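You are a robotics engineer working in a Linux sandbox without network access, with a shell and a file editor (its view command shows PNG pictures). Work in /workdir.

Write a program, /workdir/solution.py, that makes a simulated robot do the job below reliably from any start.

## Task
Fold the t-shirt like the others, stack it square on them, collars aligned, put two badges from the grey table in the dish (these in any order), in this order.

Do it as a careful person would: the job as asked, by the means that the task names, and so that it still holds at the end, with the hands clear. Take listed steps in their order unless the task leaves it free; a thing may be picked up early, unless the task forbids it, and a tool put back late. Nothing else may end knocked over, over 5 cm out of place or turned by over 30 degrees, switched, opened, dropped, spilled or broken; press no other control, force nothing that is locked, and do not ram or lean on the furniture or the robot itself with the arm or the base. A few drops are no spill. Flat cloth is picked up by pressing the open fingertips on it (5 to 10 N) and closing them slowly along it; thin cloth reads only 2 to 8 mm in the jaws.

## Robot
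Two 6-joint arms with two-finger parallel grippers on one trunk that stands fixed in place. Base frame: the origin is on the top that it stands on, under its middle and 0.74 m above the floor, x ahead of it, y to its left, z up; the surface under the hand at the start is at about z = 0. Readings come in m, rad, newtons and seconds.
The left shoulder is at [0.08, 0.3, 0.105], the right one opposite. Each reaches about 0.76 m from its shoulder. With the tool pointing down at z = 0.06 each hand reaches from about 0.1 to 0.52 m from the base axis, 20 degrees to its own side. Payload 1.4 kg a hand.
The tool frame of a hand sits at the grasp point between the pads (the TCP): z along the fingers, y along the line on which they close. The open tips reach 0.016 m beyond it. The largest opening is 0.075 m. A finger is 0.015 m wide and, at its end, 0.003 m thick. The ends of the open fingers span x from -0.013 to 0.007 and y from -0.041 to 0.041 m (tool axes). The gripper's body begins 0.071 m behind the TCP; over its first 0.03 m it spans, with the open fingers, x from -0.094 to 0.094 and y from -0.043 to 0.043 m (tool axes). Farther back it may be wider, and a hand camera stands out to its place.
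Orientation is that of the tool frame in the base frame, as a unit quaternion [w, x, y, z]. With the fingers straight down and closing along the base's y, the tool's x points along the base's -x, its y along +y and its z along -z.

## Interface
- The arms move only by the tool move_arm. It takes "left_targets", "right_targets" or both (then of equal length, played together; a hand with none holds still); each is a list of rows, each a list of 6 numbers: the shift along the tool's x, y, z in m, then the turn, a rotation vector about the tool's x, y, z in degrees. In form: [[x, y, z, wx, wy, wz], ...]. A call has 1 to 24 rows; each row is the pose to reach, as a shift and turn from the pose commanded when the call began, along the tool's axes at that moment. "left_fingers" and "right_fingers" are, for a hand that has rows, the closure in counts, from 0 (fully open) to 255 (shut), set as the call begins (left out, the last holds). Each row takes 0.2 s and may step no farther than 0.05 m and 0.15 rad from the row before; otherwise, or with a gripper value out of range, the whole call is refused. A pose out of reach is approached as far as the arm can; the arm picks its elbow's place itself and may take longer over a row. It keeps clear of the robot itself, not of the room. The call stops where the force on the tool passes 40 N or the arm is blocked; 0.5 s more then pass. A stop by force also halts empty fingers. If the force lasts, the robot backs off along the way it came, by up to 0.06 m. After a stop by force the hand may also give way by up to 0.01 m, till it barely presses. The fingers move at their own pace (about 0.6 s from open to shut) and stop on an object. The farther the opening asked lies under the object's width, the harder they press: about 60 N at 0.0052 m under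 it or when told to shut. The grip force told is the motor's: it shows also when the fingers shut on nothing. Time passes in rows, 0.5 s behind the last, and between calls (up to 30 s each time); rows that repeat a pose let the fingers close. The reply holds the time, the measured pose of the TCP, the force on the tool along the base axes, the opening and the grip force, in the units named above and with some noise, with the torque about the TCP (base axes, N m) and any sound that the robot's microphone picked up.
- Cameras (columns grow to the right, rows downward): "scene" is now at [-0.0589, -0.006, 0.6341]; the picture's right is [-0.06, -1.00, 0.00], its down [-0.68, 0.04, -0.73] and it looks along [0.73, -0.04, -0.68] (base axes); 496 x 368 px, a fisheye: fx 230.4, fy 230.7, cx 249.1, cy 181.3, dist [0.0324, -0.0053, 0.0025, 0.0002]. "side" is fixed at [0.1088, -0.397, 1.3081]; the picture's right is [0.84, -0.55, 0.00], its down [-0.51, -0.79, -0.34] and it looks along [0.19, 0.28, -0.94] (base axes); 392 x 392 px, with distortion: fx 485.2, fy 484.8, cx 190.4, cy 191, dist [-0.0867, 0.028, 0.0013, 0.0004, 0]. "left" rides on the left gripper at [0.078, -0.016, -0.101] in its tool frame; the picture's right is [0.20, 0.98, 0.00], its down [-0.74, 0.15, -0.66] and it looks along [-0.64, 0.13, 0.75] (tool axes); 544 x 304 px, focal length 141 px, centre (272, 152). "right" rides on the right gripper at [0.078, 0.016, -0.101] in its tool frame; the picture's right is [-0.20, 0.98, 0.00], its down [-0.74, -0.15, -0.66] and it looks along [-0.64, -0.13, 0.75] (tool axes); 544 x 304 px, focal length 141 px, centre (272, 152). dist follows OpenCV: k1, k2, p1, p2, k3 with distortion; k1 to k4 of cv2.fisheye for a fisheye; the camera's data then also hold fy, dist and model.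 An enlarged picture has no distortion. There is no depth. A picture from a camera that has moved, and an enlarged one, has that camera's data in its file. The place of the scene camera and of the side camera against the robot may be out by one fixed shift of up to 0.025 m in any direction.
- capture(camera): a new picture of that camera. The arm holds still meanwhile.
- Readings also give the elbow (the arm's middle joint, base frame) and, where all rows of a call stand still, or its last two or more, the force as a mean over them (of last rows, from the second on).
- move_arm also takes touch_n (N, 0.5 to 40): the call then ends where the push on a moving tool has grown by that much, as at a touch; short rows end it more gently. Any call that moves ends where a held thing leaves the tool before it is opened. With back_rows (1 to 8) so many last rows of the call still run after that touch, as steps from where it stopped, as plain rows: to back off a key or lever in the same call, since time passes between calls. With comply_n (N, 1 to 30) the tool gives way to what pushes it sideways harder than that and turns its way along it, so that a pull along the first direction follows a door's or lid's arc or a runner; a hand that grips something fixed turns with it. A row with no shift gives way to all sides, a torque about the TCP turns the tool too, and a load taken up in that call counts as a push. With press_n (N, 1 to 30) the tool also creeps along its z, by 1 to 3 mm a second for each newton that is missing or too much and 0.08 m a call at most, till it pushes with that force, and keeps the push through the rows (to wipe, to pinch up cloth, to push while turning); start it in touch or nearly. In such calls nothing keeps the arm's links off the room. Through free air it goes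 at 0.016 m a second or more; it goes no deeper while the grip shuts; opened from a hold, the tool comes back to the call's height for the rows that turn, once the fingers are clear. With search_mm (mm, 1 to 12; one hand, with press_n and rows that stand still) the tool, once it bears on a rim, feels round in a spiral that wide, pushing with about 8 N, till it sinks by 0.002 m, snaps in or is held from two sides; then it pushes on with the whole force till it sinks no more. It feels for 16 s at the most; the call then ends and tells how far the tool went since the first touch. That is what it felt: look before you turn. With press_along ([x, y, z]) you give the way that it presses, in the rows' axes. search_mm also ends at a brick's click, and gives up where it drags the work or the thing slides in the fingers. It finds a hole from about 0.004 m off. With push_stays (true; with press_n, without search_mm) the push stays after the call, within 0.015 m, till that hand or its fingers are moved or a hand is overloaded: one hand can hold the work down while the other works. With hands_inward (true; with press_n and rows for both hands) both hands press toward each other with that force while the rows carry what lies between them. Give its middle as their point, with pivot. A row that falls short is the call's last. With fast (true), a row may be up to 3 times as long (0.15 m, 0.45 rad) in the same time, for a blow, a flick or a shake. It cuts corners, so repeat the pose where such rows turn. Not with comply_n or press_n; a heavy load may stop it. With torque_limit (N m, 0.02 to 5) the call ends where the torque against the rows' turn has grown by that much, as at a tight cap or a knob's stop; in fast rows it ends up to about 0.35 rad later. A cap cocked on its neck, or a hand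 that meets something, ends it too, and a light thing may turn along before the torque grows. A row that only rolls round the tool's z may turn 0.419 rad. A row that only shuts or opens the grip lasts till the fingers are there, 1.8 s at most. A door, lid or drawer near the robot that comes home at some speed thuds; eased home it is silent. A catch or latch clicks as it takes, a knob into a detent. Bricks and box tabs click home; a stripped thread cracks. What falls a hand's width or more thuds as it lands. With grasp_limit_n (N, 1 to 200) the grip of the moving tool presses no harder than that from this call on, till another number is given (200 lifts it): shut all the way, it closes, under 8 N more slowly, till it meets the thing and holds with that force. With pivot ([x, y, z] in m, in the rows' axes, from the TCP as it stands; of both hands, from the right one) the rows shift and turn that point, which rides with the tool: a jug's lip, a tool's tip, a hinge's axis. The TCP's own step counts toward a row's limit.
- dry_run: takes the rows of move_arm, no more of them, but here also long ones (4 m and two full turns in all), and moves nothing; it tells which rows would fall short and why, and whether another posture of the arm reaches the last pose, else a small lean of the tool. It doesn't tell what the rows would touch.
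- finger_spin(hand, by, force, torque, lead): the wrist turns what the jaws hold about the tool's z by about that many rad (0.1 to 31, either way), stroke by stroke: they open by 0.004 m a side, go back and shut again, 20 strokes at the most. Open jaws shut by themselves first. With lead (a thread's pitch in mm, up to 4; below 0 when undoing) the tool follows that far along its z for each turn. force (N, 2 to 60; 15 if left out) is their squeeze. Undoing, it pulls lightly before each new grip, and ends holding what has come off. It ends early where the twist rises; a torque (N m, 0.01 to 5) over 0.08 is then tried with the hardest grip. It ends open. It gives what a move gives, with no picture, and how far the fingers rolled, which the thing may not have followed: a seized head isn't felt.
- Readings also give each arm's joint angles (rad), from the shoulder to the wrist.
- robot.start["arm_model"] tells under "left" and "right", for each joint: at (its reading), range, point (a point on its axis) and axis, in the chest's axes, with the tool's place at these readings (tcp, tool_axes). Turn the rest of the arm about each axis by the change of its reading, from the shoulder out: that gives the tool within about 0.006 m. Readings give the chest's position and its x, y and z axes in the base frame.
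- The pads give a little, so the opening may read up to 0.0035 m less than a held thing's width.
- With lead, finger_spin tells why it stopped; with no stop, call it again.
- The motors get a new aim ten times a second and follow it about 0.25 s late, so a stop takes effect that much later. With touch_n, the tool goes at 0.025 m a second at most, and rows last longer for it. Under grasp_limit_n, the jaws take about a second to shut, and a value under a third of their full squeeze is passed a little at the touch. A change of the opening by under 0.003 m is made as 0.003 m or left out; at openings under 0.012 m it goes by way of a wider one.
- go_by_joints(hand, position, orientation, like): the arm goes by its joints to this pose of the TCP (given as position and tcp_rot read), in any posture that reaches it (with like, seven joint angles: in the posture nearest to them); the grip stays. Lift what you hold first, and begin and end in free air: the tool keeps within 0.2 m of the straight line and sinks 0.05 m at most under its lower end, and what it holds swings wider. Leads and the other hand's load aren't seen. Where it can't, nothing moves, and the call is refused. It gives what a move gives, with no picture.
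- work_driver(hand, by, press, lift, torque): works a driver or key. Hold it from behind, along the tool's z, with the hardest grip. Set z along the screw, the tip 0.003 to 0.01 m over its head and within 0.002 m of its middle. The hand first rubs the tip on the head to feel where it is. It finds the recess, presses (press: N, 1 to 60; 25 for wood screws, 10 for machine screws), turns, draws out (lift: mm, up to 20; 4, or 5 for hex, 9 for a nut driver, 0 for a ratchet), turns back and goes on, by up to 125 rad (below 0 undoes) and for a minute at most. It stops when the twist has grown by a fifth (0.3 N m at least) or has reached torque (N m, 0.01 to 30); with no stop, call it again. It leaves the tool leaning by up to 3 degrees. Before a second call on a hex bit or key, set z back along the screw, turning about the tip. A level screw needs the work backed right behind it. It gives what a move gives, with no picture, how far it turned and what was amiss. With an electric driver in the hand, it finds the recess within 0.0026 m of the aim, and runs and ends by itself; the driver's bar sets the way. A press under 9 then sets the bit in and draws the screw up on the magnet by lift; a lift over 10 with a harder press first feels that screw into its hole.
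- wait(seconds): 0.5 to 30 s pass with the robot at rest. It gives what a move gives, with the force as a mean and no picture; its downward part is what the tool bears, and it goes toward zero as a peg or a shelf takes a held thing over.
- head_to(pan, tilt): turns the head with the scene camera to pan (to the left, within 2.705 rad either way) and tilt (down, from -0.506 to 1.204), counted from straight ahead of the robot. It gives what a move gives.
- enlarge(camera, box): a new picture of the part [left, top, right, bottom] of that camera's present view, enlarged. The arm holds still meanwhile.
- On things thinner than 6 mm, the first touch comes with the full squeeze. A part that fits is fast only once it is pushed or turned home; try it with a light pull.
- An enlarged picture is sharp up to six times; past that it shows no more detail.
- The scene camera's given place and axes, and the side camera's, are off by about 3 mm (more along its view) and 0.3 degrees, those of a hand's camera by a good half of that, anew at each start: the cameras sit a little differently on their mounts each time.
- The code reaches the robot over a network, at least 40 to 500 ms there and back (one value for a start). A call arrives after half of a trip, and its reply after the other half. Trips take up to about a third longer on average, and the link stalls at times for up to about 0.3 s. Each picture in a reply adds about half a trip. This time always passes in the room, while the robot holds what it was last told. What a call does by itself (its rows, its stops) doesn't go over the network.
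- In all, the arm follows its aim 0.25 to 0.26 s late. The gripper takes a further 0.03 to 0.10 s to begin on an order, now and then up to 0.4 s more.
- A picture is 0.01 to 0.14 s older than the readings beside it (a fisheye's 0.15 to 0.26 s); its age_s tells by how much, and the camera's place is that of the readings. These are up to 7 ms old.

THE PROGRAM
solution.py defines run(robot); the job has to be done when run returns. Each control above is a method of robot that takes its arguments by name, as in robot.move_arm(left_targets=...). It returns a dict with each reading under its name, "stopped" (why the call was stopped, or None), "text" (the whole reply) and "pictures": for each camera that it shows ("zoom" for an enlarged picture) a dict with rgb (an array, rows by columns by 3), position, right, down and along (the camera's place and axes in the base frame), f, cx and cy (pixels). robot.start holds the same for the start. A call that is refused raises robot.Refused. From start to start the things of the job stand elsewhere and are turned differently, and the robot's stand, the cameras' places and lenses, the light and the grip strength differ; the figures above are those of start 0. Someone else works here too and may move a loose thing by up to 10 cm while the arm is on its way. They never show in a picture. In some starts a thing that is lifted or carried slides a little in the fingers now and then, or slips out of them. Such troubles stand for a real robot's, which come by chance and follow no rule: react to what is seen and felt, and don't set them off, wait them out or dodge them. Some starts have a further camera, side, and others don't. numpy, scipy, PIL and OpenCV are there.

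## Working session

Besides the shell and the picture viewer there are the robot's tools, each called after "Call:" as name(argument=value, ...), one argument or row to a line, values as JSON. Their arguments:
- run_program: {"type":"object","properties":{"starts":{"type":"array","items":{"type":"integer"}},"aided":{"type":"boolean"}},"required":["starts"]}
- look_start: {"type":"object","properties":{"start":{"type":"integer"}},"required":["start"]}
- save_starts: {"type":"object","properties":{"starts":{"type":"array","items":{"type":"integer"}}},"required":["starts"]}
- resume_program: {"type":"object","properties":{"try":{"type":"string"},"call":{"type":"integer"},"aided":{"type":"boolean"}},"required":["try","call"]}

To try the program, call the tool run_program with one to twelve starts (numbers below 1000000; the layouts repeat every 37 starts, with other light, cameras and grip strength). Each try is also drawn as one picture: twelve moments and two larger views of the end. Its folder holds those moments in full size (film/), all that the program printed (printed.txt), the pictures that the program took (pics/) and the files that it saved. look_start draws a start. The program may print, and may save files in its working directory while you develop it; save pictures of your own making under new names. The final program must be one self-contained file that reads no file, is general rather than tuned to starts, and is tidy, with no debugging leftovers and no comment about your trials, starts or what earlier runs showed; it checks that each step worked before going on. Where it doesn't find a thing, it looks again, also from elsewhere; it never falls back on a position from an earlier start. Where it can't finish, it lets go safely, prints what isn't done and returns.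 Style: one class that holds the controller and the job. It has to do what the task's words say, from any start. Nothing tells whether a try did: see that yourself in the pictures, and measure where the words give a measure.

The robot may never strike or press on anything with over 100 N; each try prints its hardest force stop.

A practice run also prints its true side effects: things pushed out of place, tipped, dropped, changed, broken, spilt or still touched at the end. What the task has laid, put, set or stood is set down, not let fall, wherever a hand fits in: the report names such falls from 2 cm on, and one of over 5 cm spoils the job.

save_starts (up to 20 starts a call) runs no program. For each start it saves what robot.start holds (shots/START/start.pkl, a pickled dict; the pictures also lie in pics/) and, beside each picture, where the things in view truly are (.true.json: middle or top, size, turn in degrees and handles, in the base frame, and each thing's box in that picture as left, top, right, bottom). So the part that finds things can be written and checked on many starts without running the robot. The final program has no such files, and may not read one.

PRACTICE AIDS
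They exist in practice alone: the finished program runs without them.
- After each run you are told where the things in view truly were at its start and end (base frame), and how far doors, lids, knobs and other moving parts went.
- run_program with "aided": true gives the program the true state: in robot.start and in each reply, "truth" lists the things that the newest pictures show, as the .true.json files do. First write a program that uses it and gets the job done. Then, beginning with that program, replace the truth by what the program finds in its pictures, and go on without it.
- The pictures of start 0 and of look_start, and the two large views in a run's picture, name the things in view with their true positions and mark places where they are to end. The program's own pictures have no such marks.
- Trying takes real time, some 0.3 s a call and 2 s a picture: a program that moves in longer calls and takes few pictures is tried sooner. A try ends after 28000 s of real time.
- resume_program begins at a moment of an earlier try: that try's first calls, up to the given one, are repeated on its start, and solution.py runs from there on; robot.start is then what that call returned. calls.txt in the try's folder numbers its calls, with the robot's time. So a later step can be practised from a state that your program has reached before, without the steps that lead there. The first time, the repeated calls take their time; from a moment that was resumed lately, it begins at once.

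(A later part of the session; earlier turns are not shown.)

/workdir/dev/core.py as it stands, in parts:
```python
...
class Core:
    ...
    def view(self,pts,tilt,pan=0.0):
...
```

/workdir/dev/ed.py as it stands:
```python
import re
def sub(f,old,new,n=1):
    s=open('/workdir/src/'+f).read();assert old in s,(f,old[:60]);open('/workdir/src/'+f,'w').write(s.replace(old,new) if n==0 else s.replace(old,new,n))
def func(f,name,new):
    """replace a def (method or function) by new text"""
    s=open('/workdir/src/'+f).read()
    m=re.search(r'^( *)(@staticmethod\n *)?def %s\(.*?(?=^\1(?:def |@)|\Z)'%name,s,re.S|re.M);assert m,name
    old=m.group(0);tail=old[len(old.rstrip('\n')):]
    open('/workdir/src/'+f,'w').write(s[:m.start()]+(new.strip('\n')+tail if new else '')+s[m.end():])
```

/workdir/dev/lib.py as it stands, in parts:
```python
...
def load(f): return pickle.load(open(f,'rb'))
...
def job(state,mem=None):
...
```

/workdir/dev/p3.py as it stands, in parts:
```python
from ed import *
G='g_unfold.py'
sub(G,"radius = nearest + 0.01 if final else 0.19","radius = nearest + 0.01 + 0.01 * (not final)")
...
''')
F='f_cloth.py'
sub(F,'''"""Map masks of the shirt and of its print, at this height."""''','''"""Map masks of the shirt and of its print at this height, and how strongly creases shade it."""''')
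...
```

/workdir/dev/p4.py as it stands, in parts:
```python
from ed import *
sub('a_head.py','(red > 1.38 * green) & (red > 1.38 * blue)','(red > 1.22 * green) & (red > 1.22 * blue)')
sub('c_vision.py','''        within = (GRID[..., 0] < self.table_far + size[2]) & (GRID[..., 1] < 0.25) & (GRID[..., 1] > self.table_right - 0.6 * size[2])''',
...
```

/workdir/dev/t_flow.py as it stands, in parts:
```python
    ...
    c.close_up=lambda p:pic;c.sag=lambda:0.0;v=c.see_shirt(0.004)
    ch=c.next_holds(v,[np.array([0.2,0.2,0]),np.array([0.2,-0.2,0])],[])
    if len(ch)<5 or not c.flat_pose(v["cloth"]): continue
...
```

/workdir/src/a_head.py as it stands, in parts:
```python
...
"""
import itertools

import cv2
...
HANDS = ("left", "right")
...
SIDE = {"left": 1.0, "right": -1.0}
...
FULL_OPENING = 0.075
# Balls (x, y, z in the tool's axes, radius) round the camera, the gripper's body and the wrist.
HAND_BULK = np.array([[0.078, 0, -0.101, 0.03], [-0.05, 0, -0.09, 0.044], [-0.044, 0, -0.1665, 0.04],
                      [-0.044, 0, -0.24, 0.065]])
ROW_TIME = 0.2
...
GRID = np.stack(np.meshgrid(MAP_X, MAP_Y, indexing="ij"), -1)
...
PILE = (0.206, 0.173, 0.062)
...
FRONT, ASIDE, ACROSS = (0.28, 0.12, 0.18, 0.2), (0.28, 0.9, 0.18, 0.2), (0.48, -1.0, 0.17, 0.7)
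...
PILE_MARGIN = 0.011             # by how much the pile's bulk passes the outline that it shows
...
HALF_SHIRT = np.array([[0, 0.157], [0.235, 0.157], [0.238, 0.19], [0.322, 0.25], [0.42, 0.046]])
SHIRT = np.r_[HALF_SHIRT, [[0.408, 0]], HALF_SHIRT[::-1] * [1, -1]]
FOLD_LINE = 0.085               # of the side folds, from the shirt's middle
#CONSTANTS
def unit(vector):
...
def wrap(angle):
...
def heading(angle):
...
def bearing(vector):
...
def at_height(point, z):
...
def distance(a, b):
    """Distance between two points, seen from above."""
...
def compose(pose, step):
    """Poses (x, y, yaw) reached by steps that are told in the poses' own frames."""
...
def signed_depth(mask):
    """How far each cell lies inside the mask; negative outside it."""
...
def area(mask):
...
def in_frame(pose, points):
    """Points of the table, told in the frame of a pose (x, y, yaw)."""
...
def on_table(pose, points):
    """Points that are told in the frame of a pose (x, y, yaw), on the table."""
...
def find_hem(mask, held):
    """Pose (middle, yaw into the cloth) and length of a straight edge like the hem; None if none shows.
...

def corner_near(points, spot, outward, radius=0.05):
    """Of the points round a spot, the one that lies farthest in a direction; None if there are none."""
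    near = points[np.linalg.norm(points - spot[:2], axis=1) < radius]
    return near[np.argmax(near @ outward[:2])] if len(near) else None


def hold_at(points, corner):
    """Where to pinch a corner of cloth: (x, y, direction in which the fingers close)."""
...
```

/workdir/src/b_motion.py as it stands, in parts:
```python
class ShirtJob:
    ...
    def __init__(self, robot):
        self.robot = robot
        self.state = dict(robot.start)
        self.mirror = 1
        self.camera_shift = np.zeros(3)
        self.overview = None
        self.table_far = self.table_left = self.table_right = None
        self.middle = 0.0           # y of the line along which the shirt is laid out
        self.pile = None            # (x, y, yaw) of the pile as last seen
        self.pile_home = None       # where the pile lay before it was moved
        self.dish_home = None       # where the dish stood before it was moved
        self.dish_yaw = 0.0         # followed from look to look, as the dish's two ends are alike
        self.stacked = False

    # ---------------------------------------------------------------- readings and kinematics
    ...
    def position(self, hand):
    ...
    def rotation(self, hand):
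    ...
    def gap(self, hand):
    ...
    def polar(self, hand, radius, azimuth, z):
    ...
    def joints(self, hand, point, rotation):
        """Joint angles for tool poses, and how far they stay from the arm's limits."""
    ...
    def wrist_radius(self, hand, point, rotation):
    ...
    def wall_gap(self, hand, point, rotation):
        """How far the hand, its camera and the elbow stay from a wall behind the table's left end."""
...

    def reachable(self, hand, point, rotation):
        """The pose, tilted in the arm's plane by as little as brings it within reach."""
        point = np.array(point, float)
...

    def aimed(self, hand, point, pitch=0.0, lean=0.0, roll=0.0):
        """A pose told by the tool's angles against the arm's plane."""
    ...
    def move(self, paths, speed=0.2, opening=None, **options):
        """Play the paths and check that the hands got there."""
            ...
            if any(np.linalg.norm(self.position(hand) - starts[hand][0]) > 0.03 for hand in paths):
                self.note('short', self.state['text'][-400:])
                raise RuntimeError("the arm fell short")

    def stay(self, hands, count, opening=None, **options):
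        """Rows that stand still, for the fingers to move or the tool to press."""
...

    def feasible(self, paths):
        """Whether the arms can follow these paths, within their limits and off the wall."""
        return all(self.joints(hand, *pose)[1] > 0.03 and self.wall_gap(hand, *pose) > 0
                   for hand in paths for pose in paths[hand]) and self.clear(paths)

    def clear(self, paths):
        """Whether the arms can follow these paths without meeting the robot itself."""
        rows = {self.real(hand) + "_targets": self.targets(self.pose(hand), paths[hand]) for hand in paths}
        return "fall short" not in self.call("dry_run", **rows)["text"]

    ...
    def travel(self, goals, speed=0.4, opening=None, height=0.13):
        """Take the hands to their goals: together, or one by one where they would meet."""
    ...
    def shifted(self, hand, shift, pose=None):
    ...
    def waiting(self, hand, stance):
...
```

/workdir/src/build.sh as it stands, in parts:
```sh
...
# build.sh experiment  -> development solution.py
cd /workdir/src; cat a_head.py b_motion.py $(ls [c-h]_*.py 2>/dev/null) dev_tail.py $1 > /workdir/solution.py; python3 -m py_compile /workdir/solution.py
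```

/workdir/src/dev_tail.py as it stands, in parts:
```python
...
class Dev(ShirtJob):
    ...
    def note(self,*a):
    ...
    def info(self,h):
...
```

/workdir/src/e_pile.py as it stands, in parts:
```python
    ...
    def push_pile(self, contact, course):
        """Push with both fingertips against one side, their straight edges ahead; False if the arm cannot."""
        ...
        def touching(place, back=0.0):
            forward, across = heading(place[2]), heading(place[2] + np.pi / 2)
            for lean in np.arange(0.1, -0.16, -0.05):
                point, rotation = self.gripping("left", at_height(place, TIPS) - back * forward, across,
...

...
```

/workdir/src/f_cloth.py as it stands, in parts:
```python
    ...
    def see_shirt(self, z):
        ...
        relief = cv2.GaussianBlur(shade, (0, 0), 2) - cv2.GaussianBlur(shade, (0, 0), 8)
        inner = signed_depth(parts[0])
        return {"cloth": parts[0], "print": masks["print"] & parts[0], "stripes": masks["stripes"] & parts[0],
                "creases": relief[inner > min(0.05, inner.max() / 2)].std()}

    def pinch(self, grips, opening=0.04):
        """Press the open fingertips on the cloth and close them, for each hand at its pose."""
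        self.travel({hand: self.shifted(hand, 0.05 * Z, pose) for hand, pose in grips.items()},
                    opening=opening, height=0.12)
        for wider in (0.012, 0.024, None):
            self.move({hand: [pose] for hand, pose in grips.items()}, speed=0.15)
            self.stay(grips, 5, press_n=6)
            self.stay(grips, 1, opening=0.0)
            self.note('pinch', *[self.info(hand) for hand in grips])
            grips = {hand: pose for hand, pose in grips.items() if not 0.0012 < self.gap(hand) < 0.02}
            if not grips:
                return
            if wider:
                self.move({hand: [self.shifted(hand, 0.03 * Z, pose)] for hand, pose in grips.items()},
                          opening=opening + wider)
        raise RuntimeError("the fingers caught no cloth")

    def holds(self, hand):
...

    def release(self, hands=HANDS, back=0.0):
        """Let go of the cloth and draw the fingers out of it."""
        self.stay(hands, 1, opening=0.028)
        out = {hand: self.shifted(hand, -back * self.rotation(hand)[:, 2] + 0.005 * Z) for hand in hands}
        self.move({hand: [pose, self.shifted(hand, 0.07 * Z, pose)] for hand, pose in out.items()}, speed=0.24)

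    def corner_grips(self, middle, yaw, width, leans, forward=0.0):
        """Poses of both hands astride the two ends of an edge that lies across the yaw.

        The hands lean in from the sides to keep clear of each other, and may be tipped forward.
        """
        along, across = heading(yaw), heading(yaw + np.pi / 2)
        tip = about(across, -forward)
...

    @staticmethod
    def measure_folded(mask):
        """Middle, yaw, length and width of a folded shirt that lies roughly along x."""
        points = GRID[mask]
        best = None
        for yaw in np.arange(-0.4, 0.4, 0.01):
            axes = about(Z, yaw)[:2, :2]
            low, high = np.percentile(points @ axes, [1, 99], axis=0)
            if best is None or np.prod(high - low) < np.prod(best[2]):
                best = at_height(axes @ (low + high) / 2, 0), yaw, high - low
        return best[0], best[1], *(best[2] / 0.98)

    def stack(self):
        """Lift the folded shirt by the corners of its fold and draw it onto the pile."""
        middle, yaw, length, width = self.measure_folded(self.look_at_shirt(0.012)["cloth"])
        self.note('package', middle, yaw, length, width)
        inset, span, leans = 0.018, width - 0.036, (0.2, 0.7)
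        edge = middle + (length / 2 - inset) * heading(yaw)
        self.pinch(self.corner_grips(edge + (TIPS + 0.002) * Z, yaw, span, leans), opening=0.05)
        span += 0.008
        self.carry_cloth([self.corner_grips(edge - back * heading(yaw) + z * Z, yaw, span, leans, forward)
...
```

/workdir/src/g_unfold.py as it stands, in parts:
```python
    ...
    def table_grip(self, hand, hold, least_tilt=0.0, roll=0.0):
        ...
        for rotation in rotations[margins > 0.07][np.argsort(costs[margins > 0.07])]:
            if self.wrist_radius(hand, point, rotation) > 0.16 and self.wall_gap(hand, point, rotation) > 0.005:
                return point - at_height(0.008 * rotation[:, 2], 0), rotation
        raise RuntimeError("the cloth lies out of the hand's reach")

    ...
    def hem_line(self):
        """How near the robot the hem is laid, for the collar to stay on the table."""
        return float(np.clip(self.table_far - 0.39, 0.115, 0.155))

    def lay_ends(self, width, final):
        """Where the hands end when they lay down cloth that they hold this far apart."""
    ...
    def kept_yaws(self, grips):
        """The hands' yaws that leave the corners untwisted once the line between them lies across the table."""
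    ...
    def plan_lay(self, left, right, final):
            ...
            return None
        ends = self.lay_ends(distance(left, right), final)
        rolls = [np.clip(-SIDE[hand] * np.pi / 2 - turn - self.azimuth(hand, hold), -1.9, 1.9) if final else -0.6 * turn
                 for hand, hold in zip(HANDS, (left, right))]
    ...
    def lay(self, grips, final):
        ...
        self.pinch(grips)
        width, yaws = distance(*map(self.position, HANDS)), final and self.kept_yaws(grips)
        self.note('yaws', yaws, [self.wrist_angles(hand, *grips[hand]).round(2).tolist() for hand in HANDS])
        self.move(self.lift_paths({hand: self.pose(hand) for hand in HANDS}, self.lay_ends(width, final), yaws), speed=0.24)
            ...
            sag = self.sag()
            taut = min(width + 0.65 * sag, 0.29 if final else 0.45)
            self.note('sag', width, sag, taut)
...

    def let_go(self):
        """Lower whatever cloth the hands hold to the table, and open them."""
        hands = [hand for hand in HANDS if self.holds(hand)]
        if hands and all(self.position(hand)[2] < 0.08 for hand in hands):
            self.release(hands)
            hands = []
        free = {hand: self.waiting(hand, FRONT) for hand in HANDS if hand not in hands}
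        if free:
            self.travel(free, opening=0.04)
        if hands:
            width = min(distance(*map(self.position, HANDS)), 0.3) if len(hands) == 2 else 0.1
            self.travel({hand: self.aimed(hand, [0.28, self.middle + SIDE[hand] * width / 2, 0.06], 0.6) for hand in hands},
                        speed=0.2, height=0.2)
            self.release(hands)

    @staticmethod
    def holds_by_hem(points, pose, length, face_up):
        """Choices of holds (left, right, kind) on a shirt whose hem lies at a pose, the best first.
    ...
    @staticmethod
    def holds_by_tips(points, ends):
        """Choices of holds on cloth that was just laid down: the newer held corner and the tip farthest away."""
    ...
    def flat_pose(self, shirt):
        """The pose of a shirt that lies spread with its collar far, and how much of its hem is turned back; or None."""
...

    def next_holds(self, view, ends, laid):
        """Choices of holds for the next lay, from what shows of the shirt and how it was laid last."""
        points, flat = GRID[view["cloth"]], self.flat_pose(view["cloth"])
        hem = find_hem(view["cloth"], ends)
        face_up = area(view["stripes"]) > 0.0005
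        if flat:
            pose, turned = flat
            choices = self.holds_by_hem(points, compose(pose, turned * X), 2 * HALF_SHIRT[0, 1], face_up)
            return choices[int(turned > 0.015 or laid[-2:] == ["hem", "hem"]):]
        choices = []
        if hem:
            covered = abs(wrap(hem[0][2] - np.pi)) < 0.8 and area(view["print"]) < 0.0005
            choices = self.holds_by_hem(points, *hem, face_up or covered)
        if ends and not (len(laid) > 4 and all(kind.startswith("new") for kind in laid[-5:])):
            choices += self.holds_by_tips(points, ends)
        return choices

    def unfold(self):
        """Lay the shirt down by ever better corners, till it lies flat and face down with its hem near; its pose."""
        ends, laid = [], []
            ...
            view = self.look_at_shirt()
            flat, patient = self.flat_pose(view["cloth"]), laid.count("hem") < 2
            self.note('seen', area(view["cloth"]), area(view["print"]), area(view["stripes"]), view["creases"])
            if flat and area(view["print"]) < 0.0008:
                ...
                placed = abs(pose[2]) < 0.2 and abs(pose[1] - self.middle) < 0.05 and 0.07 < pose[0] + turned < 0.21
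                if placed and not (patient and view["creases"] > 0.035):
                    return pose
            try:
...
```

View /workdir/v/a.jpg

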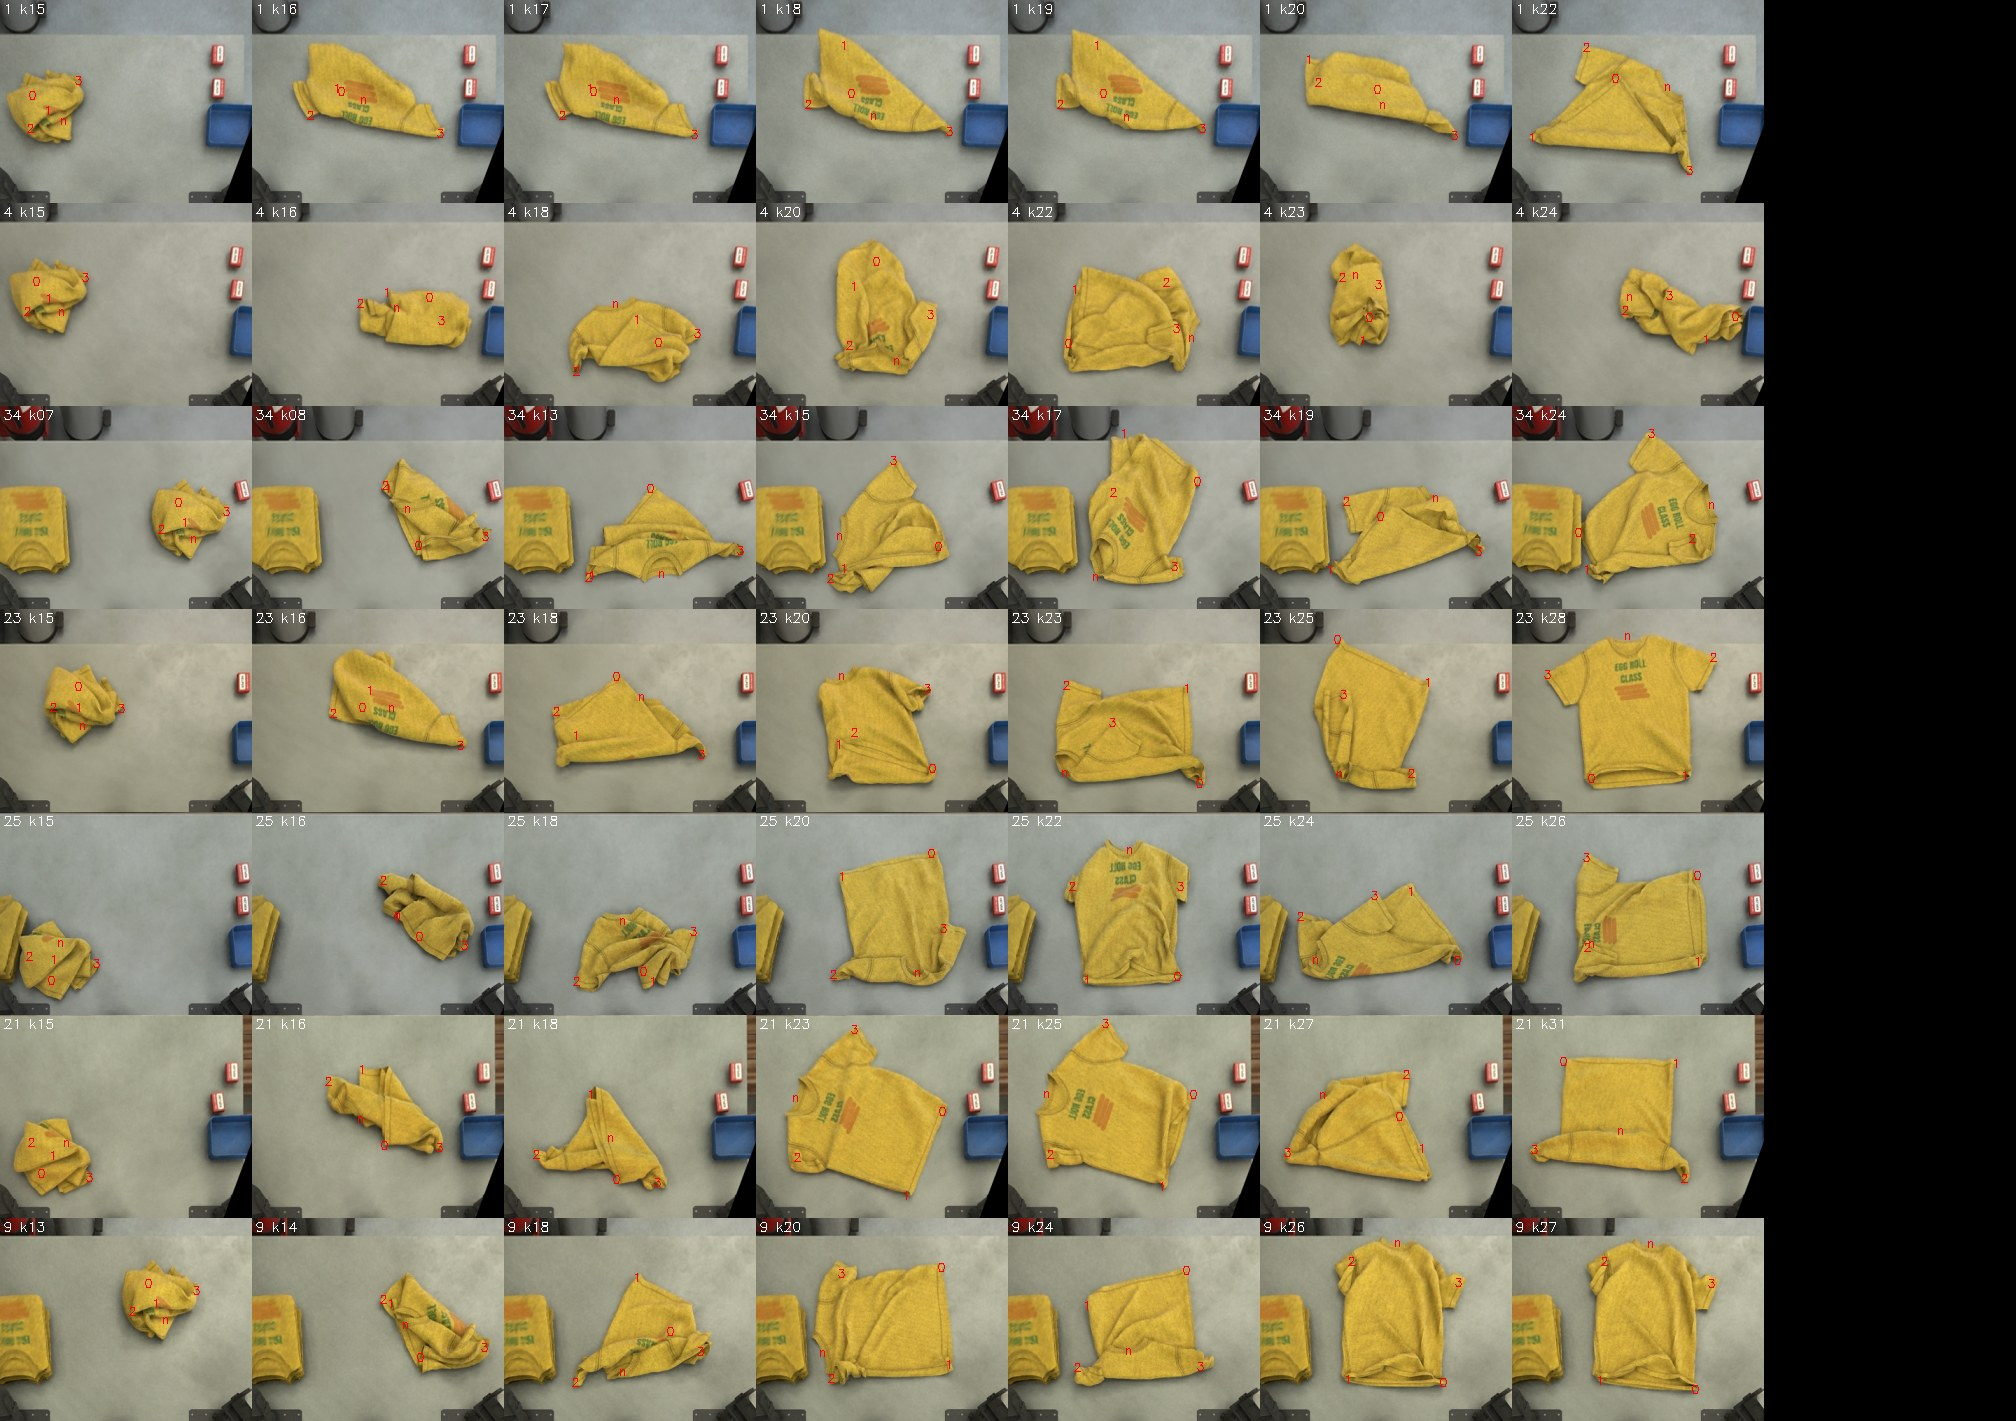

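```bash
cd /workdir/dev; cat > hemp.py <<'E'
from lib import *
import re
for d in sorted(glob.glob('/workdir/runs/%s_start*'%sys.argv[1])):
    L=open(d+'/log.txt').read().split('\n')
    ks=sorted(glob.glob(d+'/k*_shirt.pkl'),key=lambda f:int(os.path.basename(f)[1:].split('_')[0]))
    D=[(load(f)[1]['time_s'],f) for f in ks]
    for i,l in enumerate(L):
        if re.search(r'pair .* hem True',l):
            t=float(l[1:6]);f=[f for tt,f in D if tt<=t+1][-1];pic,st,mem,_=load(f)
            T=[x for x in st['truth'] if x['name']=='yellow t-shirt'][0];C=np.array(T['own_corners'])*[1,mem['mirror'],1]
            pl=[x for x in L[i:i+4] if 'pinch' in x]
            if not pl: continue
            P=[np.array(eval(p)) for p in re.findall(r'p(\[.*?\])',pl[0])]
            out=[]
            for p in P:
                k=np.argmin(np.linalg.norm(C[:2,:2]-p[:2],axis=1));u=S.unit(C[1-k,:2]-C[k,:2]);n=np.array([-u[1],u[0]])
                if n@(C[2:,:2].mean(0)-C[k,:2])<0:n=-n
                out.append('at %.2f,%.2f in %.3f along %.3f'%(p[0],p[1],(p[:2]-C[k,:2])@n,(p[:2]-C[k,:2])@u))
            print(d[-2:],os.path.basename(f)[:3],out,re.findall(r'gap[\d.]+',pl[0]),'w %.3f'%np.linalg.norm(C[0]-C[1]),[x[18:] for x in L[i:i+8] if 'sag' in x])
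E
python3 hemp.py 042; python3 pick.py a 4 042 9:24 9:26 23:25 23:28 25:20 25:22 2:18 2:20 2>&1 | tail -1; ls ../runs/042_start2/*shirt.jpg
```

```text
t0 k18 ['at 0.20,-0.15 in -0.033 along -0.012', 'at 0.47,-0.14 in 0.226 along -0.059'] ['gap0.0064', 'gap0.0029'] w 0.272 ['sag 0.263 0.025 0.279', 'sag 0.279 0.022 0.29', 'sag 0.29 0.019 0.29']
t0 k22 ['at 0.42,0.10 in -0.016 along 0.023', 'at 0.17,0.13 in -0.065 along -0.010'] ['gap0.0046', 'gap0.0042'] w 0.262 ['sag 0.254 0.0 0.254']
t2 k17 ['at 0.21,-0.20 in 0.021 along -0.002', 'at 0.48,-0.22 in 0.014 along 0.016'] ['gap0.0040', 'gap0.0018'] w 0.278 ['sag 0.263 0.013 0.272', 'sag 0.272 0.007 0.276']
20 k20 ['at 0.18,-0.20 in -0.002 along -0.005', 'at 0.42,-0.20 in 0.011 along 0.015'] ['gap0.0029', 'gap0.0017'] w 0.247 ['sag 0.237 0.013 0.246', 'sag 0.246 0.004 0.248']
21 k31 ['at 0.49,0.17 in 0.013 along 0.023', 'at 0.49,-0.10 in 0.007 along 0.025'] ['gap0.0041', 'gap0.0027'] w 0.322 ['sag 0.275 0.001 0.275']
22 k19 ['at 0.14,-0.07 in 0.012 along 0.012', 'at 0.41,-0.12 in 0.011 along 0.018'] ['gap0.0034', 'gap0.0034'] w 0.298 ['sag 0.268 0.034 0.29', 'sag 0.29 0.007 0.29']
23 k25 ['at 0.53,0.10 in 0.015 along 0.028', 'at 0.43,-0.12 in 0.012 along 0.016'] ['gap0.0027', 'gap0.0023'] w 0.289 ['sag 0.244 0.028 0.262', 'sag 0.262 0.0 0.262']
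25 k20 ['at 0.45,0.08 in 0.009 along 0.014', 'at 0.51,-0.16 in 0.012 along 0.004'] ['gap0.0040', 'gap0.0035'] w 0.263 ['sag 0.244 0.0 0.244']
t7 k25 ['at 0.17,-0.09 in 0.006 along 0.001', 'at 0.41,-0.17 in 0.016 along 0.025'] ['gap0.0034', 'gap0.0036'] w 0.281 ['sag 0.253 0.022 0.267', 'sag 0.267 0.004 0.27']
t7 k33 ['at 0.46,0.14 in 0.003 along 0.021', 'at 0.47,-0.13 in 0.022 along 0.010'] ['gap0.0040', 'gap0.0040'] w 0.294 ['sag 0.263 0.0 0.263']
t9 k24 ['at 0.41,0.09 in -0.008 along 0.028', 'at 0.47,-0.15 in 0.012 along 0.021'] ['gap0.0033', 'gap0.0030'] w 0.301 ['sag 0.251 0.0 0.251']
t9 k26 ['at 0.18,0.11 in 0.005 along -0.026', 'at 0.17,-0.17 in 0.001 along 0.013'] ['gap0.0011', 'gap0.0030'] w 0.272 []
../runs/042_start2/k12_shirt.jpg
../runs/042_start2/k13_shirt.jpg
../runs/042_start2/k15_shirt.jpg
../runs/042_start2/k17_shirt.jpg
../runs/042_start2/k20_shirt.jpg
../runs/042_start2/k21_shirt.jpg
```

```bash
cd /workdir; grep -h "pinch\|pair.*True" runs/042_start1/log.txt | cut -c1-200; echo; cat runs/04[012]_start*/log.txt | grep pinch | grep -o "[lr] p\[[^]]*\] f\[[^]]*\] gap[0-9.]*" | python3 -c "
import sys,re,numpy as np
R=[]
for l in sys.stdin:
    p,f=[eval(x) for x in re.findall(r'\[.*?\]',l)];g=float(l.split('gap')[1]);b=0.3 if l[0]=='l' else -0.3
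    R.append([np.hypot(p[0]-0.06,p[1]-b),p[2],f[2],g])
R=np.array(R);print(len(R),(R[:,3]<0.0012).mean())
for lo,hi in((0,.2),(.2,.3),(.3,.4),(.4,.5),(.5,.7)):
    m=(R[:,0]>lo)&(R[:,0]<=hi);ok=m&(R[:,3]>=0.0012);no=m&~ok
    print(lo,hi,m.sum(),no.sum(),'ok z,f',R[ok,1:3].mean(0).round(3),R[ok,1:3].std(0).round(3),'miss',R[no,1:].round(3).tolist())
"
```

```text
[  114|  195| 75] pinch r p[0.406, 0.13, 0.023] f[-3.8, -4.1, 1.5] gap0.0017
[  128|  298| 82] pair [0.495, 0.161, 2.424] [0.27, -0.185, -0.208] new left True 82
[  138|  344| 87] pinch l p[0.491, 0.162, 0.018] f[1.8, -0.7, 3.8] gap0.0000 r p[0.268, -0.185, 0.018] f[-1.8, -0.4, 10.0] gap0.0032
[  143|  391| 91] pinch l p[0.498, 0.156, 0.018] f[4.5, -2.4, 4.3] gap0.0000
[  149|  442| 95] pinch l p[0.501, 0.156, 0.019] f[-4.9, -0.2, 1.0] gap0.0000
[  166|  511|105] pinch r p[0.271, -0.189, 0.017] f[-1.5, -1.6, 8.3] gap0.0034
[  180|  613|112] pair [0.536, 0.146, 2.35] [0.274, -0.199, -0.758] new left True 112
[  189|  647|117] pinch l p[0.531, 0.145, 0.022] f[5.4, -2.7, 6.1] gap0.0000 r p[0.275, -0.2, 0.016] f[-1.5, -1.9, 5.5] gap0.0034
[  195|  700|121] pinch l p[0.53, 0.143, 0.022] f[-5.9, 1.7, 1.2] gap0.0000
[  201|  749|125] pinch l p[0.531, 0.142, 0.022] f[6.5, -3.4, 5.1] gap0.0000
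[  216|  819|135] pinch r p[0.287, -0.203, 0.016] f[1.1, 0.2, 5.5] gap0.0038
[  231|  920|142] pair [0.454, 0.192, 2.219] [0.271, -0.197, -0.641] new left True 142
[  240|  958|147] pinch l p[0.451, 0.19, 0.017] f[-2.5, 0.8, 4.1] gap0.0021 r p[0.272, -0.199, 0.016] f[-0.8, 0.3, 5.5] gap0.0040
[  257| 1074|157] pair [0.253, 0.264, 3.108] [0.488, 0.111, 1.641] new right True 157
[  271| 1138|162] pinch l p[0.253, 0.264, 0.02] f[-2.1, -0.5, 2.1] gap0.0029 r p[0.496, 0.114, 0.024] f[2.2, 3.9, 5.3] gap0.0036

419 0.05489260143198091
0 0.2 45 4 ok z,f [0.02  6.754] [0.003 2.021] miss [[0.017, -0.2, 0.0], [0.017, 0.5, 0.0], [0.026, 6.6, 0.0], [0.026, 7.0, 0.001]]
0.2 0.3 115 2 ok z,f [0.02  6.635] [0.003 2.063] miss [[0.022, 1.5, 0.0], [0.026, 14.2, 0.001]]
0.3 0.4 41 0 ok z,f [0.019 6.305] [0.002 1.933] miss []
0.4 0.5 140 9 ok z,f [0.02  5.914] [0.003 1.977] miss [[0.024, 4.5, 0.0], [0.026, 2.0, 0.0], [0.022, 6.8, 0.0], [0.018, 3.8, 0.0], [0.018, 4.3, 0.0], [0.019, 1.0, 0.0], [0.022, 6.1, 0.0], [0.022, 1.2, 0.0], [0.022, 5.1, 0.0]]
0.5 0.7 78 8 ok z,f [0.021 5.066] [0.003 1.971] miss [[0.024, 7.1, 0.001], [0.018, 4.3, 0.0], [0.019, -0.3, 0.0], [0.02, 1.2, 0.0], [0.026, 3.8, 0.0], [0.021, 3.7, 0.001], [0.013, 1.6, 0.001], [0.021, 4.8, 0.0]]
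```

```bash
cd /workdir/dev; cat > t_wall.py <<'E'
from lib import *
pic,st,mem,_=load('/workdir/runs/042_start0/k32_pile.pkl');c=job(st,mem)
c.pile=np.array([0.35,0.474,0.378]);c.feasible=lambda p:(c.__dict__.update(P=p),False)[1]
c.push_pile(np.array([0.021,0.102,4.712]),np.array([[0,0,0],[-0.055,-0.191,-0.36]]))
rows=c.rows({'left':c.P['left'][:6]},0.4)['left']
for i,(p,R) in enumerate(rows):
    a=c.joints('left',p,R)[0];w=p-R@[0.044,0,0.1665];e=c.polar('left',0.02+0.264*np.sin(a[1]),a[0],0.105+0.264*np.cos(a[1]))
    print(i+1,p.round(3),w.round(3),e.round(3),a.round(2),round(c.wall_gap('left',p,R),3))
print(c.table_left,[t for t in st['truth'] if 'table' in t['name']])
E
python3 t_wall.py | tail -9; grep -l "blocked" ../runs/*/log.txt | while read f; do echo $f $(grep -B1 blocked $f | cut -c1-220); done | tail -12
```

```text
7 [0.496 0.265 0.151] [0.471 0.283 0.32 ] [0.197 0.294 0.342] [-0.04  0.46  1.16  1.15  1.6  -0.52] 0.338
8 [0.48  0.328 0.147] [0.459 0.345 0.317] [0.188 0.314 0.345] [ 0.11  0.43  1.22  1.17  1.61 -0.61] 0.287
9 [0.463 0.391 0.144] [0.446 0.408 0.314] [0.188 0.336 0.344] [ 0.27  0.44  1.2   1.23  1.62 -0.7 ] 0.226
10 [0.447 0.455 0.14 ] [0.434 0.472 0.311] [0.195 0.362 0.336] [ 0.43  0.51  1.11  1.31  1.63 -0.78] 0.16
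11 [0.406 0.501 0.137] [0.395 0.521 0.308] [0.177 0.378 0.34 ] [ 0.58  0.47  1.18  1.33  1.63 -0.87] 0.11
12 [0.365 0.548 0.133] [0.355 0.571 0.304] [0.166 0.397 0.338] [ 0.74  0.49  1.17  1.38  1.64 -0.96] 0.062
13 [0.324 0.595 0.13 ] [0.314 0.62  0.3  ] [0.158 0.423 0.331] [ 0.9   0.55  1.09  1.45  1.66 -1.05] 0.013
14 [0.324 0.595 0.102] [0.314 0.62  0.272] [0.155 0.42  0.333] [ 0.9   0.53  1.23  1.33  1.66 -1.05] 0.013
0.6839999999999998 []
../runs/008_start20/log.txt [ 57.2| 434] side own [[0.445, -0.048, 0.002], [0.226, -0.188, 0.024], [0.253, -0.188, 0.049], [0.258, 0.204, 0.062]] neck [0.261, -0.029, 0.054] open 0.33 [ 62.6| 459] stopped: stopped in row 11 (left hand): the arm was blocked; the commanded pose is now the measured one
../runs/008_start33/log.txt [ 67.0| 489] laid own [[0.196, 0.097, 0.011], [0.154, -0.1, 0.011], [0.267, 0.043, 0.026], [0.233, 0.151, 0.073]] neck [0.201, 0.154, 0.023] open 0.16 [ 72.5| 527] stopped: stopped in row 14 (left hand): the arm was blocked (forearm on something outside); the commanded pose is now the measured one
../runs/008_start34/log.txt [ 0.0| 0] variant 1 [ 1.7| 1] stopped: stopped in row 5 (left hand): the arm was blocked (forearm on something outside); the commanded pose is now the measured one -- [ 47.5| 332] side own [[0.389, 0.022, 0.291], [0.386, -0.032, 0.405], [0.342, -0.05, 0.612], [0.289, -0.016, 0.358]] neck [0.265, -0.061, 0.592] open 0.12 [ 49.4| 343] stopped: stopped in row 5 (left hand): the arm was blocked (forearm on something outside); the commanded pose is now the measured one -- [ 65.7| 463] UNREACHABLE left [0.145 0.287 0.164] 0.36 [ 69.4| 476] stopped: stopped in row 16 (left hand): the arm was blocked (forearm on something outside); the commanded pose is now the measured one
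../runs/008_start6/log.txt [ 52.6| 366] side own [[0.44, -0.074, 0.002], [0.256, -0.147, 0.038], [0.42, -0.145, 0.001], [0.237, 0.16, 0.071]] neck [0.351, 0.099, 0.019] open 0.27 [ 58.1| 390] stopped: stopped in row 12 (left hand): the arm was blocked; the commanded pose is now the measured one
../runs/008_start9/log.txt [ 72.9| 540] laid own [[0.154, 0.13, 0.028], [0.117, -0.11, 0.012], [0.145, -0.12, 0.031], [0.096, 0.119, 0.056]] neck [0.26, 0.087, 0.032] open 0.22 [ 78.4| 558] stopped: stopped in row 17 (left hand): the arm was blocked; the commanded pose is now the measured one
../runs/010_start34/log.txt [ 54.3| 1] s own [[0.53, -0.005, 0.002], [0.535, -0.321, 0.013], [0.245, -0.33, 0.022], [0.192, 0.034, 0.008]] neck [0.247, -0.21, 0.002] open 0.68 [ 57.6| 3] stopped: stopped in row 13 (left hand): the arm was blocked (arm near the other arm); the commanded pose is now the measured one
../runs/011_start34/log.txt [ 81.1| 155] UNREACHABLE left [0.164 0.318 0.212] 0.18 [ 83.6| 161] stopped: stopped in row 10 (left hand): the arm was blocked (forearm on something outside); the commanded pose is now the measured one -- [ 109.1| 257] UNREACHABLE left [0.165 0.317 0.213] 0.18 [ 111.8| 262] stopped: stopped in row 11 (left hand): the arm was blocked (forearm on something outside); the commanded pose is now the measured one
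../runs/022_start34/log.txt [ 132.3| 195] nip l p[0.1726, 0.0234, 0.0805] f[-0.9, 1.4, -1.7] gap0.0000 g38.1 r p[0.165, -0.0995, 0.0733] f[1.1, -1.9, 1.8] gap0.0000 g45.2 [ 133.0| 196] stopped: stopped in row 1 (left hand): the arm was blocked (hand on the other arm); the commanded pose is now the measured one
../runs/028_start23/log.txt [ 1.6| 2] variant 2 [ 5.0| 4] stopped: stopped in row 14 (left hand): the arm was blocked (forearm on something outside); the commanded pose is now the measured one -- [ 5.0| 6] s own [[0.419, 0.117, 0.003], [0.358, 0.113, 0.002], [0.359, 0.187, 0.001], [0.356, -0.006, 0.002]] neck [0.307, 0.104, 0.002] open 0.22 [ 6.6| 7] stopped: stopped in row 3 (left hand): the arm was blocked (forearm on something outside); the commanded pose is now the measured one
../runs/032_start34/log.txt [ 155| 11| 11] stop l p[0.309, 0.34, 0.155] f[-0.5, -6.2, -2.5] gap0.0746 [ 155| 11| 11] failed the arm stopped: stopped in row 9 (left hand): the arm was blocked; the commanded pose is now the measured one
../runs/042_start0/log.txt [ 320| 1739|197] stop l p[0.337, 0.584, 0.129] f[-3.8, -3.5, -2.3] gap0.0748 [ 320| 1739|197] failed the arm stopped: stopped in row 14 (left hand): the arm was blocked (forearm on something outside); the commanded pose is now the measured one
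```

```bash
cd /workdir/dev; cat > e1.py <<'E'
from ed import *
sub('a_head.py','import itertools\n','import contextlib\nimport itertools\n')
sub('a_head.py','''# Balls (x, y, z in the tool's axes, radius) round the camera, the gripper's body and the wrist.
HAND_BULK = np.array([[0.078, 0, -0.101, 0.03], [-0.05, 0, -0.09, 0.044], [-0.044, 0, -0.1665, 0.04],
                      [-0.044, 0, -0.24, 0.065]])''','''# Balls (x, y, z in the tool's axes, radius) round the half-open fingers, the camera, the gripper and the wrist.
HAND_BULK = np.array([[0, 0.02, 0, 0.015], [0, -0.02, 0, 0.015], [0, 0.022, -0.04, 0.02], [0, -0.022, -0.04, 0.02],
                      [0.078, 0, -0.101, 0.03], [-0.05, 0, -0.09, 0.044], [-0.044, 0, -0.1665, 0.04],
                      [-0.044, 0, -0.24, 0.085]])''')
sub('a_head.py','''FOLD_LINE = 0.085 ''','''HEM_SPAN = 0.28                 # between the hands when they hold the hem taut
FOLD_LINE = 0.085 ''')
sub('b_motion.py','''        self.stacked = False
''','''        self.cloth_middle = None    # of the shirt as last seen
        self.stacked = False
''')
sub('b_motion.py','''    def reachable(self''','''    def touches_pile(self, point, rotation):
        balls = point + HAND_BULK[:, :3] @ rotation.T
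        beside = np.abs(in_frame(self.pile, balls)) - np.divide(PILE[:2], 2) - PILE_MARGIN
        return np.any(np.linalg.norm(np.maximum(np.c_[beside, balls[:, 2] - PILE[2]], 0), axis=1) < HAND_BULK[:, 3])

    def reachable(self''')
sub('b_motion.py',"self.note('short', self.state['text'][-400:])","self.note('short', *[self.info(hand) for hand in paths], [l for l in self.state['text'].split(chr(10)) if 'short' in l])")
func('b_motion.py','feasible','''
    def feasible(self, paths):
        """Whether the arms can follow these paths within their limits, off the wall and well clear of each other."""
        inward = 0.006 * (len(paths) - 1) * Y
        return (all(self.joints(hand, *pose)[1] > 0.03 and self.wall_gap(hand, *pose) > 0
                    for hand in paths for pose in paths[hand])
                and self.clear({hand: [(point - SIDE[hand] * inward, rotation) for point, rotation in path]
                                for hand, path in paths.items()}))
''')
sub('e_pile.py','np.arange(0.1, -0.16, -0.05)','np.arange(0.1, -0.21, -0.05)')
sub('f_cloth.py','''        inner = signed_depth(parts[0])
''','''        inner = signed_depth(parts[0])
        self.cloth_middle = GRID[parts[0]].mean(0)
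''')
func('f_cloth.py','pinch','''
    def pinch(self, grips, opening=0.04):
        """Press the open fingertips on the cloth and close them; after a miss, harder and farther in."""
        self.travel({hand: self.shifted(hand, 0.05 * Z, pose) for hand, pose in grips.items()},
                    opening=opening, height=0.12)
        for push in 6, 10, 13:
            self.move({hand: [pose] for hand, pose in grips.items()}, speed=0.15)
            self.stay(grips, 5, press_n=push)
            self.stay(grips, 1, opening=0.0)
            self.note('pinch', *[self.info(hand) for hand in grips])
            grips = {hand: self.shifted(hand, 0.007 * unit(at_height(self.cloth_middle - pose[0][:2], 0)), pose)
                     for hand, pose in grips.items() if not 0.0012 < self.gap(hand) < 0.02}
            if not grips:
                return
            self.move({hand: [self.shifted(hand, 0.03 * Z, pose)] for hand, pose in grips.items()}, opening=opening)
        raise RuntimeError("the fingers caught no cloth")
''')
func('f_cloth.py','release','''
    def release(self, hands=HANDS, back=0.0):
        """Let go and draw the fingers out of the cloth: straight up, or apart where the arms would meet."""
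        self.stay(hands, 1, opening=max(0.028, *map(self.gap, hands)))
        out = {hand: self.shifted(hand, -back * self.rotation(hand)[:, 2] + 0.005 * Z) for hand in hands}
        for aside in 0.0, 0.04:
            paths = {hand: [pose, self.shifted(hand, 0.07 * Z + SIDE[hand] * aside * Y, pose)] for hand, pose in out.items()}
            if self.clear(paths):
                break
        with contextlib.suppress(RuntimeError):
            self.move(paths, speed=0.24)
''')
sub('g_unfold.py','''            if self.wrist_radius(hand, point, rotation) > 0.16 and self.wall_gap(hand, point, rotation) > 0.005:
''','''            if (self.wrist_radius(hand, point, rotation) > 0.16 and self.wall_gap(hand, point, rotation) > 0.005
                    and not self.touches_pile(point, rotation)):
''')
sub('g_unfold.py','self.table_far - 0.39, 0.115','self.table_far - 0.42, 0.115')
sub('g_unfold.py','''        ends = self.lay_ends(distance(left, right), final)
''','''        ends = self.lay_ends(max(distance(left, right), HEM_SPAN * final), final)
''')
sub('g_unfold.py','''        width, yaws = distance(*map(self.position, HANDS)), final and self.kept_yaws(grips)
''','''        width, yaws = max(distance(*map(self.position, HANDS)), HEM_SPAN * final), final and self.kept_yaws(grips)
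''')
sub('g_unfold.py','0.29 if final else 0.45','0.295 if final else 0.45')
func('g_unfold.py','let_go','''
    def let_go(self):
        """After a mishap: lower whatever cloth hangs from the hands to the table, open them and take them away."""
        hanging = [hand for hand in HANDS if self.holds(hand) and self.position(hand)[2] > 0.12]
        others = [hand for hand in HANDS if hand not in hanging]
        if others:
            with contextlib.suppress(RuntimeError):
                self.release(others)
                self.travel({hand: self.waiting(hand, FRONT) for hand in others})
        if hanging:
            width = min(distance(*map(self.position, HANDS)), 0.3) if len(hanging) == 2 else 0.1
            with contextlib.suppress(RuntimeError):
                self.travel({hand: self.aimed(hand, [0.28, self.middle + SIDE[hand] * width / 2, 0.06], 0.6)
                             for hand in hanging}, speed=0.2, height=0.25)
            self.release(hanging)
''')
func('g_unfold.py','holds_by_hem','''
    @staticmethod
    def holds_by_hem(points, pose, length, face_up):
        """Choices of holds (left, right, kind) on a shirt whose hem lies at a pose, the best first.

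        The hem is to end near with the print down. The next three choices leave it where the hands can then
        take it so; the last two turn a shirt that lies the wrong way.
        """
        local = in_frame(pose, points)
        rim = local[(local[:, 0] < 0.02) & (np.abs(local[:, 1]) < length / 2 + 0.02)]
        hem, corners, sleeves = [], [], []
        for side in (-1, 1) if face_up else (1, -1):
            across = side * (np.max(side * rim[:, 1], initial=length / 2 - 0.02) - 0.012)
            edge = np.min(local[np.abs(local[:, 1] - across) < 0.005, 0], initial=0.03)
            hem.append(np.r_[on_table(pose, [edge + 0.009, across]), pose[2]])
            corners.append(hold_at(points, corner_near(points, hem[-1], hem[-1][:2] - points.mean(0), 0.08)))
            sleeves.append(hold_at(points, points[np.argmax(local @ [0.5, side] - (local[:, 0] < 0.7 * local[:, 0].max()))]))
        return [(*hem, "hem"), (sleeves[0], corners[0], "side"), (corners[1], sleeves[1], "side"), (*sleeves, "sleeves"),
                (*sleeves[::-1], "sleeves"), (*hem[::-1], "hem")]
''')
func('g_unfold.py','next_holds','''
    def next_holds(self, view, ends, laid):
        """Choices of holds for the next lay, from what shows of the shirt and how it was laid last."""
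        points, flat = GRID[view["cloth"]], self.flat_pose(view["cloth"])
        face_up = area(view["stripes"]) > 0.0005
        hem = find_hem(view["cloth"], ends)
        choices = []
        if flat:
            choices = self.holds_by_hem(points, compose(flat[0], flat[1] * X), 2 * HALF_SHIRT[0, 1], face_up)[1:-1]
        elif hem:
            covered = abs(wrap(hem[0][2] - np.pi)) < 0.8 and area(view["print"]) < 0.0005
            choices = self.holds_by_hem(points, *hem, face_up or covered)
        elif laid[-1:] == ["hem"] and area(view["cloth"]) > 0.1:
            choices = self.holds_by_hem(points, np.r_[np.mean(ends, axis=0)[:2], 0], HEM_SPAN, face_up)[1:-1]
        choices = [choice for choice in choices if laid[-3:] != 3 * [choice[2]]]
        if ends and not (len(laid) > 4 and all(kind.startswith("new") for kind in laid[-5:])):
            choices += self.holds_by_tips(points, ends)
        return choices
''')
sub('a_head.py','''    """Of the points round a spot, the one that lies farthest in a direction; None if there are none."""
    near = points[np.linalg.norm(points - spot[:2], axis=1) < radius]
    return near[np.argmax(near @ outward[:2])] if len(near) else None
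''','''    """Of the points round a spot, or else of the nearest, the one that lies farthest in a direction."""
    away = np.linalg.norm(points - spot[:2], axis=1)
    near = points[away < max(radius, away.min() + 0.02)]
    return near[np.argmax(near @ outward[:2])]
''')
sub('a_head.py','def corner_near(points, spot, outward, radius=0.05):','def corner_near(points, spot, outward, radius=0.08):')
sub('g_unfold.py','points.mean(0), 0.08)))','points.mean(0))))')
func('g_unfold.py','holds_by_tips','''
    @staticmethod
    def holds_by_tips(points, ends):
        """Choices of holds on cloth that was just laid down: the newer held corner and the tip farthest away."""
        middle = points.mean(0) if len(ends) == 1 else np.mean(ends, axis=0)[:2]
        choices = []
        for end in ends[::-1]:
            corner = corner_near(points, end, end[:2] - middle)
            if len(ends) == 1:
                tip = points[np.argmax(np.linalg.norm(points - corner, axis=1))]
            else:
                tip = points[np.argmax(np.abs((points - middle) @ heading(bearing(ends[0] - ends[1]) + np.pi / 2)[:2]))]
            old, new = hold_at(points, corner), hold_at(points, tip)
            choices += [(old, new, "new right"), (new, old, "new left")][::1 if corner[1] > tip[1] else -1]
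        return choices
''')
sub('g_unfold.py','''            flat, patient = self.flat_pose(view["cloth"]), laid.count("hem") < 2
''','''            flat, leeway = self.flat_pose(view["cloth"]), max(laid.count("hem") - 2, 0)
''')
sub('g_unfold.py','''                if placed and not (patient and view["creases"] > 0.035):
''','''                if placed and view["creases"] < 0.036 + 0.008 * leeway and turned < 0.035 + 0.01 * leeway:
''')
E
python3 e1.py; cat ../src/x1.py ../src/x2.py ../src/x3.py; cat t_flow.py
```

```text
def run(robot):
    c=Dev(robot);c.call('head_to',pan=0.0,tilt=HEAD_TILT);c.park(FRONT,FRONT);c.scene();c.calibrate();c.find_table(c.scene())
    c.pile=np.array([0.264,0.234,0]);c.middle=-0.04
    try:
        c.shift_pile(np.array([0.365,0.22,0]),[0.03,0.03,0.25],morph(c.look_at_shirt(0.012)[0],cv2.MORPH_DILATE,0.02))
        c.stack();c.look_at_pile();c.keep('side',c.placed(c.call('capture',camera='side')['pictures']['side'],0));c.note(c.shirt(),c.true('yellow t-shirt'))
        c.shift_pile(c.pile_home,[0.025,0.025,0.25]);c.note(c.shirt())
    except RuntimeError as e: c.note('failed',e)
def run(robot):
    c=Dev(robot);c.call('head_to',pan=0.0,tilt=HEAD_TILT);c.park(FRONT,FRONT);c.scene();c.calibrate();c.find_table(c.scene())
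    g=c.gripping('right',[0.42,-0.02,0.2],X,unit([0.7,0,-0.7])*0+[0,0,-1],-Y)
    g=(g[0],about(Y,0.0)@g[1])
    c.travel({'right':g},opening=0.075);c.stay(['right'],2)
    c.keep('hand',c.close_up([c.position('right')+[0,s*0.13,z] for s in(-1,1) for z in(-0.05,0.2)]))
    c.park(FRONT,FRONT)
    for way,lean in ((-1,0.2),(-1,0.35),(1,0.0)):
      for n in (0,0.4):
        c.note('way',way,'lean',lean,'normal',n)
        for y in (0.3,0.26,0.22,0.18,0.14):
            out=''
            for x in (0.12,0.14,0.16,0.18,0.2,0.22,0.25):
                f=heading(n);p,R=c.gripping('left',[x,y,0.028],heading(n+np.pi/2),lean*f-Z,way*f)
                tl=np.arccos(np.clip(R[:,2]@unit(lean*f-Z),-1,1))
                ok=tl<0.1 and c.joints('left',p,R)[1]>0.03
                out+=' j' if not ok else ' O' if c.feasible({'left':c.route('left',(p,R))}) else ' w' if c.wall_gap('left',p,R)<0 else ' b'
            c.note(y,out)
def run(robot):
    c=Dev(robot)
    try:
        c.survey();c.clear_table();c.note('cleared');c.return_dish();c.note('returned');c.put_badges();c.note('done')
    except RuntimeError as e: c.note('failed',e)
from fake import *
np.set_printoptions(precision=2,suppress=True,linewidth=200)
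ims=[]
for f in sorted(glob.glob('/workdir/runs/041*/k*_shirt.pkl')):
    pic,st,mem,_=load(f);r=Fake(st);c=S.ShirtJob(r);c.__dict__.update(mem);c.note=lambda *a:None;c.keep=lambda t,p:p;c.info=lambda h:'';c.shirt=lambda:'';c.calls=0
    c.close_up=lambda p:pic;c.sag=lambda:0.0;v=c.see_shirt(0.004)
    ch=c.next_holds(v,[np.array([0.2,0.2,0]),np.array([0.2,-0.2,0])],[])
    if len(ch)<5 or not c.flat_pose(v["cloth"]): continue
    for l,rr,k in ch:
        g=c.plan_lay(l,rr,k=='hem')
        if g: break
    if not g: continue
    e=c.lay(g,k=='hem');c.park()
    if c.flat_pose(v['cloth']):
        try: c.fold_side(c.flat_pose(v['cloth'])[0],-1);c.fold_side(c.flat_pose(v['cloth'])[0],1)
        except RuntimeError as e: print(f,e)
        print(f[-25:],v['creases'])
    im=np.ascontiguousarray(S.sample(pic,S.level(0.004)).clip(0,255).astype(np.uint8))
    for h,col in zip(S.HANDS,((255,0,0),(0,0,255))):
        p,R=g[h];cv2.line(im,*[tuple(S.cells(p+s*0.02*R[:,1]).astype(int).tolist()) for s in(1,-1)],col,2)
    ims.append(label(cv2.resize(im[30:320,255:615],None,fx=0.68,fy=0.68),f[f.index('start')+5:-10]+' '+k+' %.4f'%S.area(v['stripes'])))
show(ims,8,'a')
```

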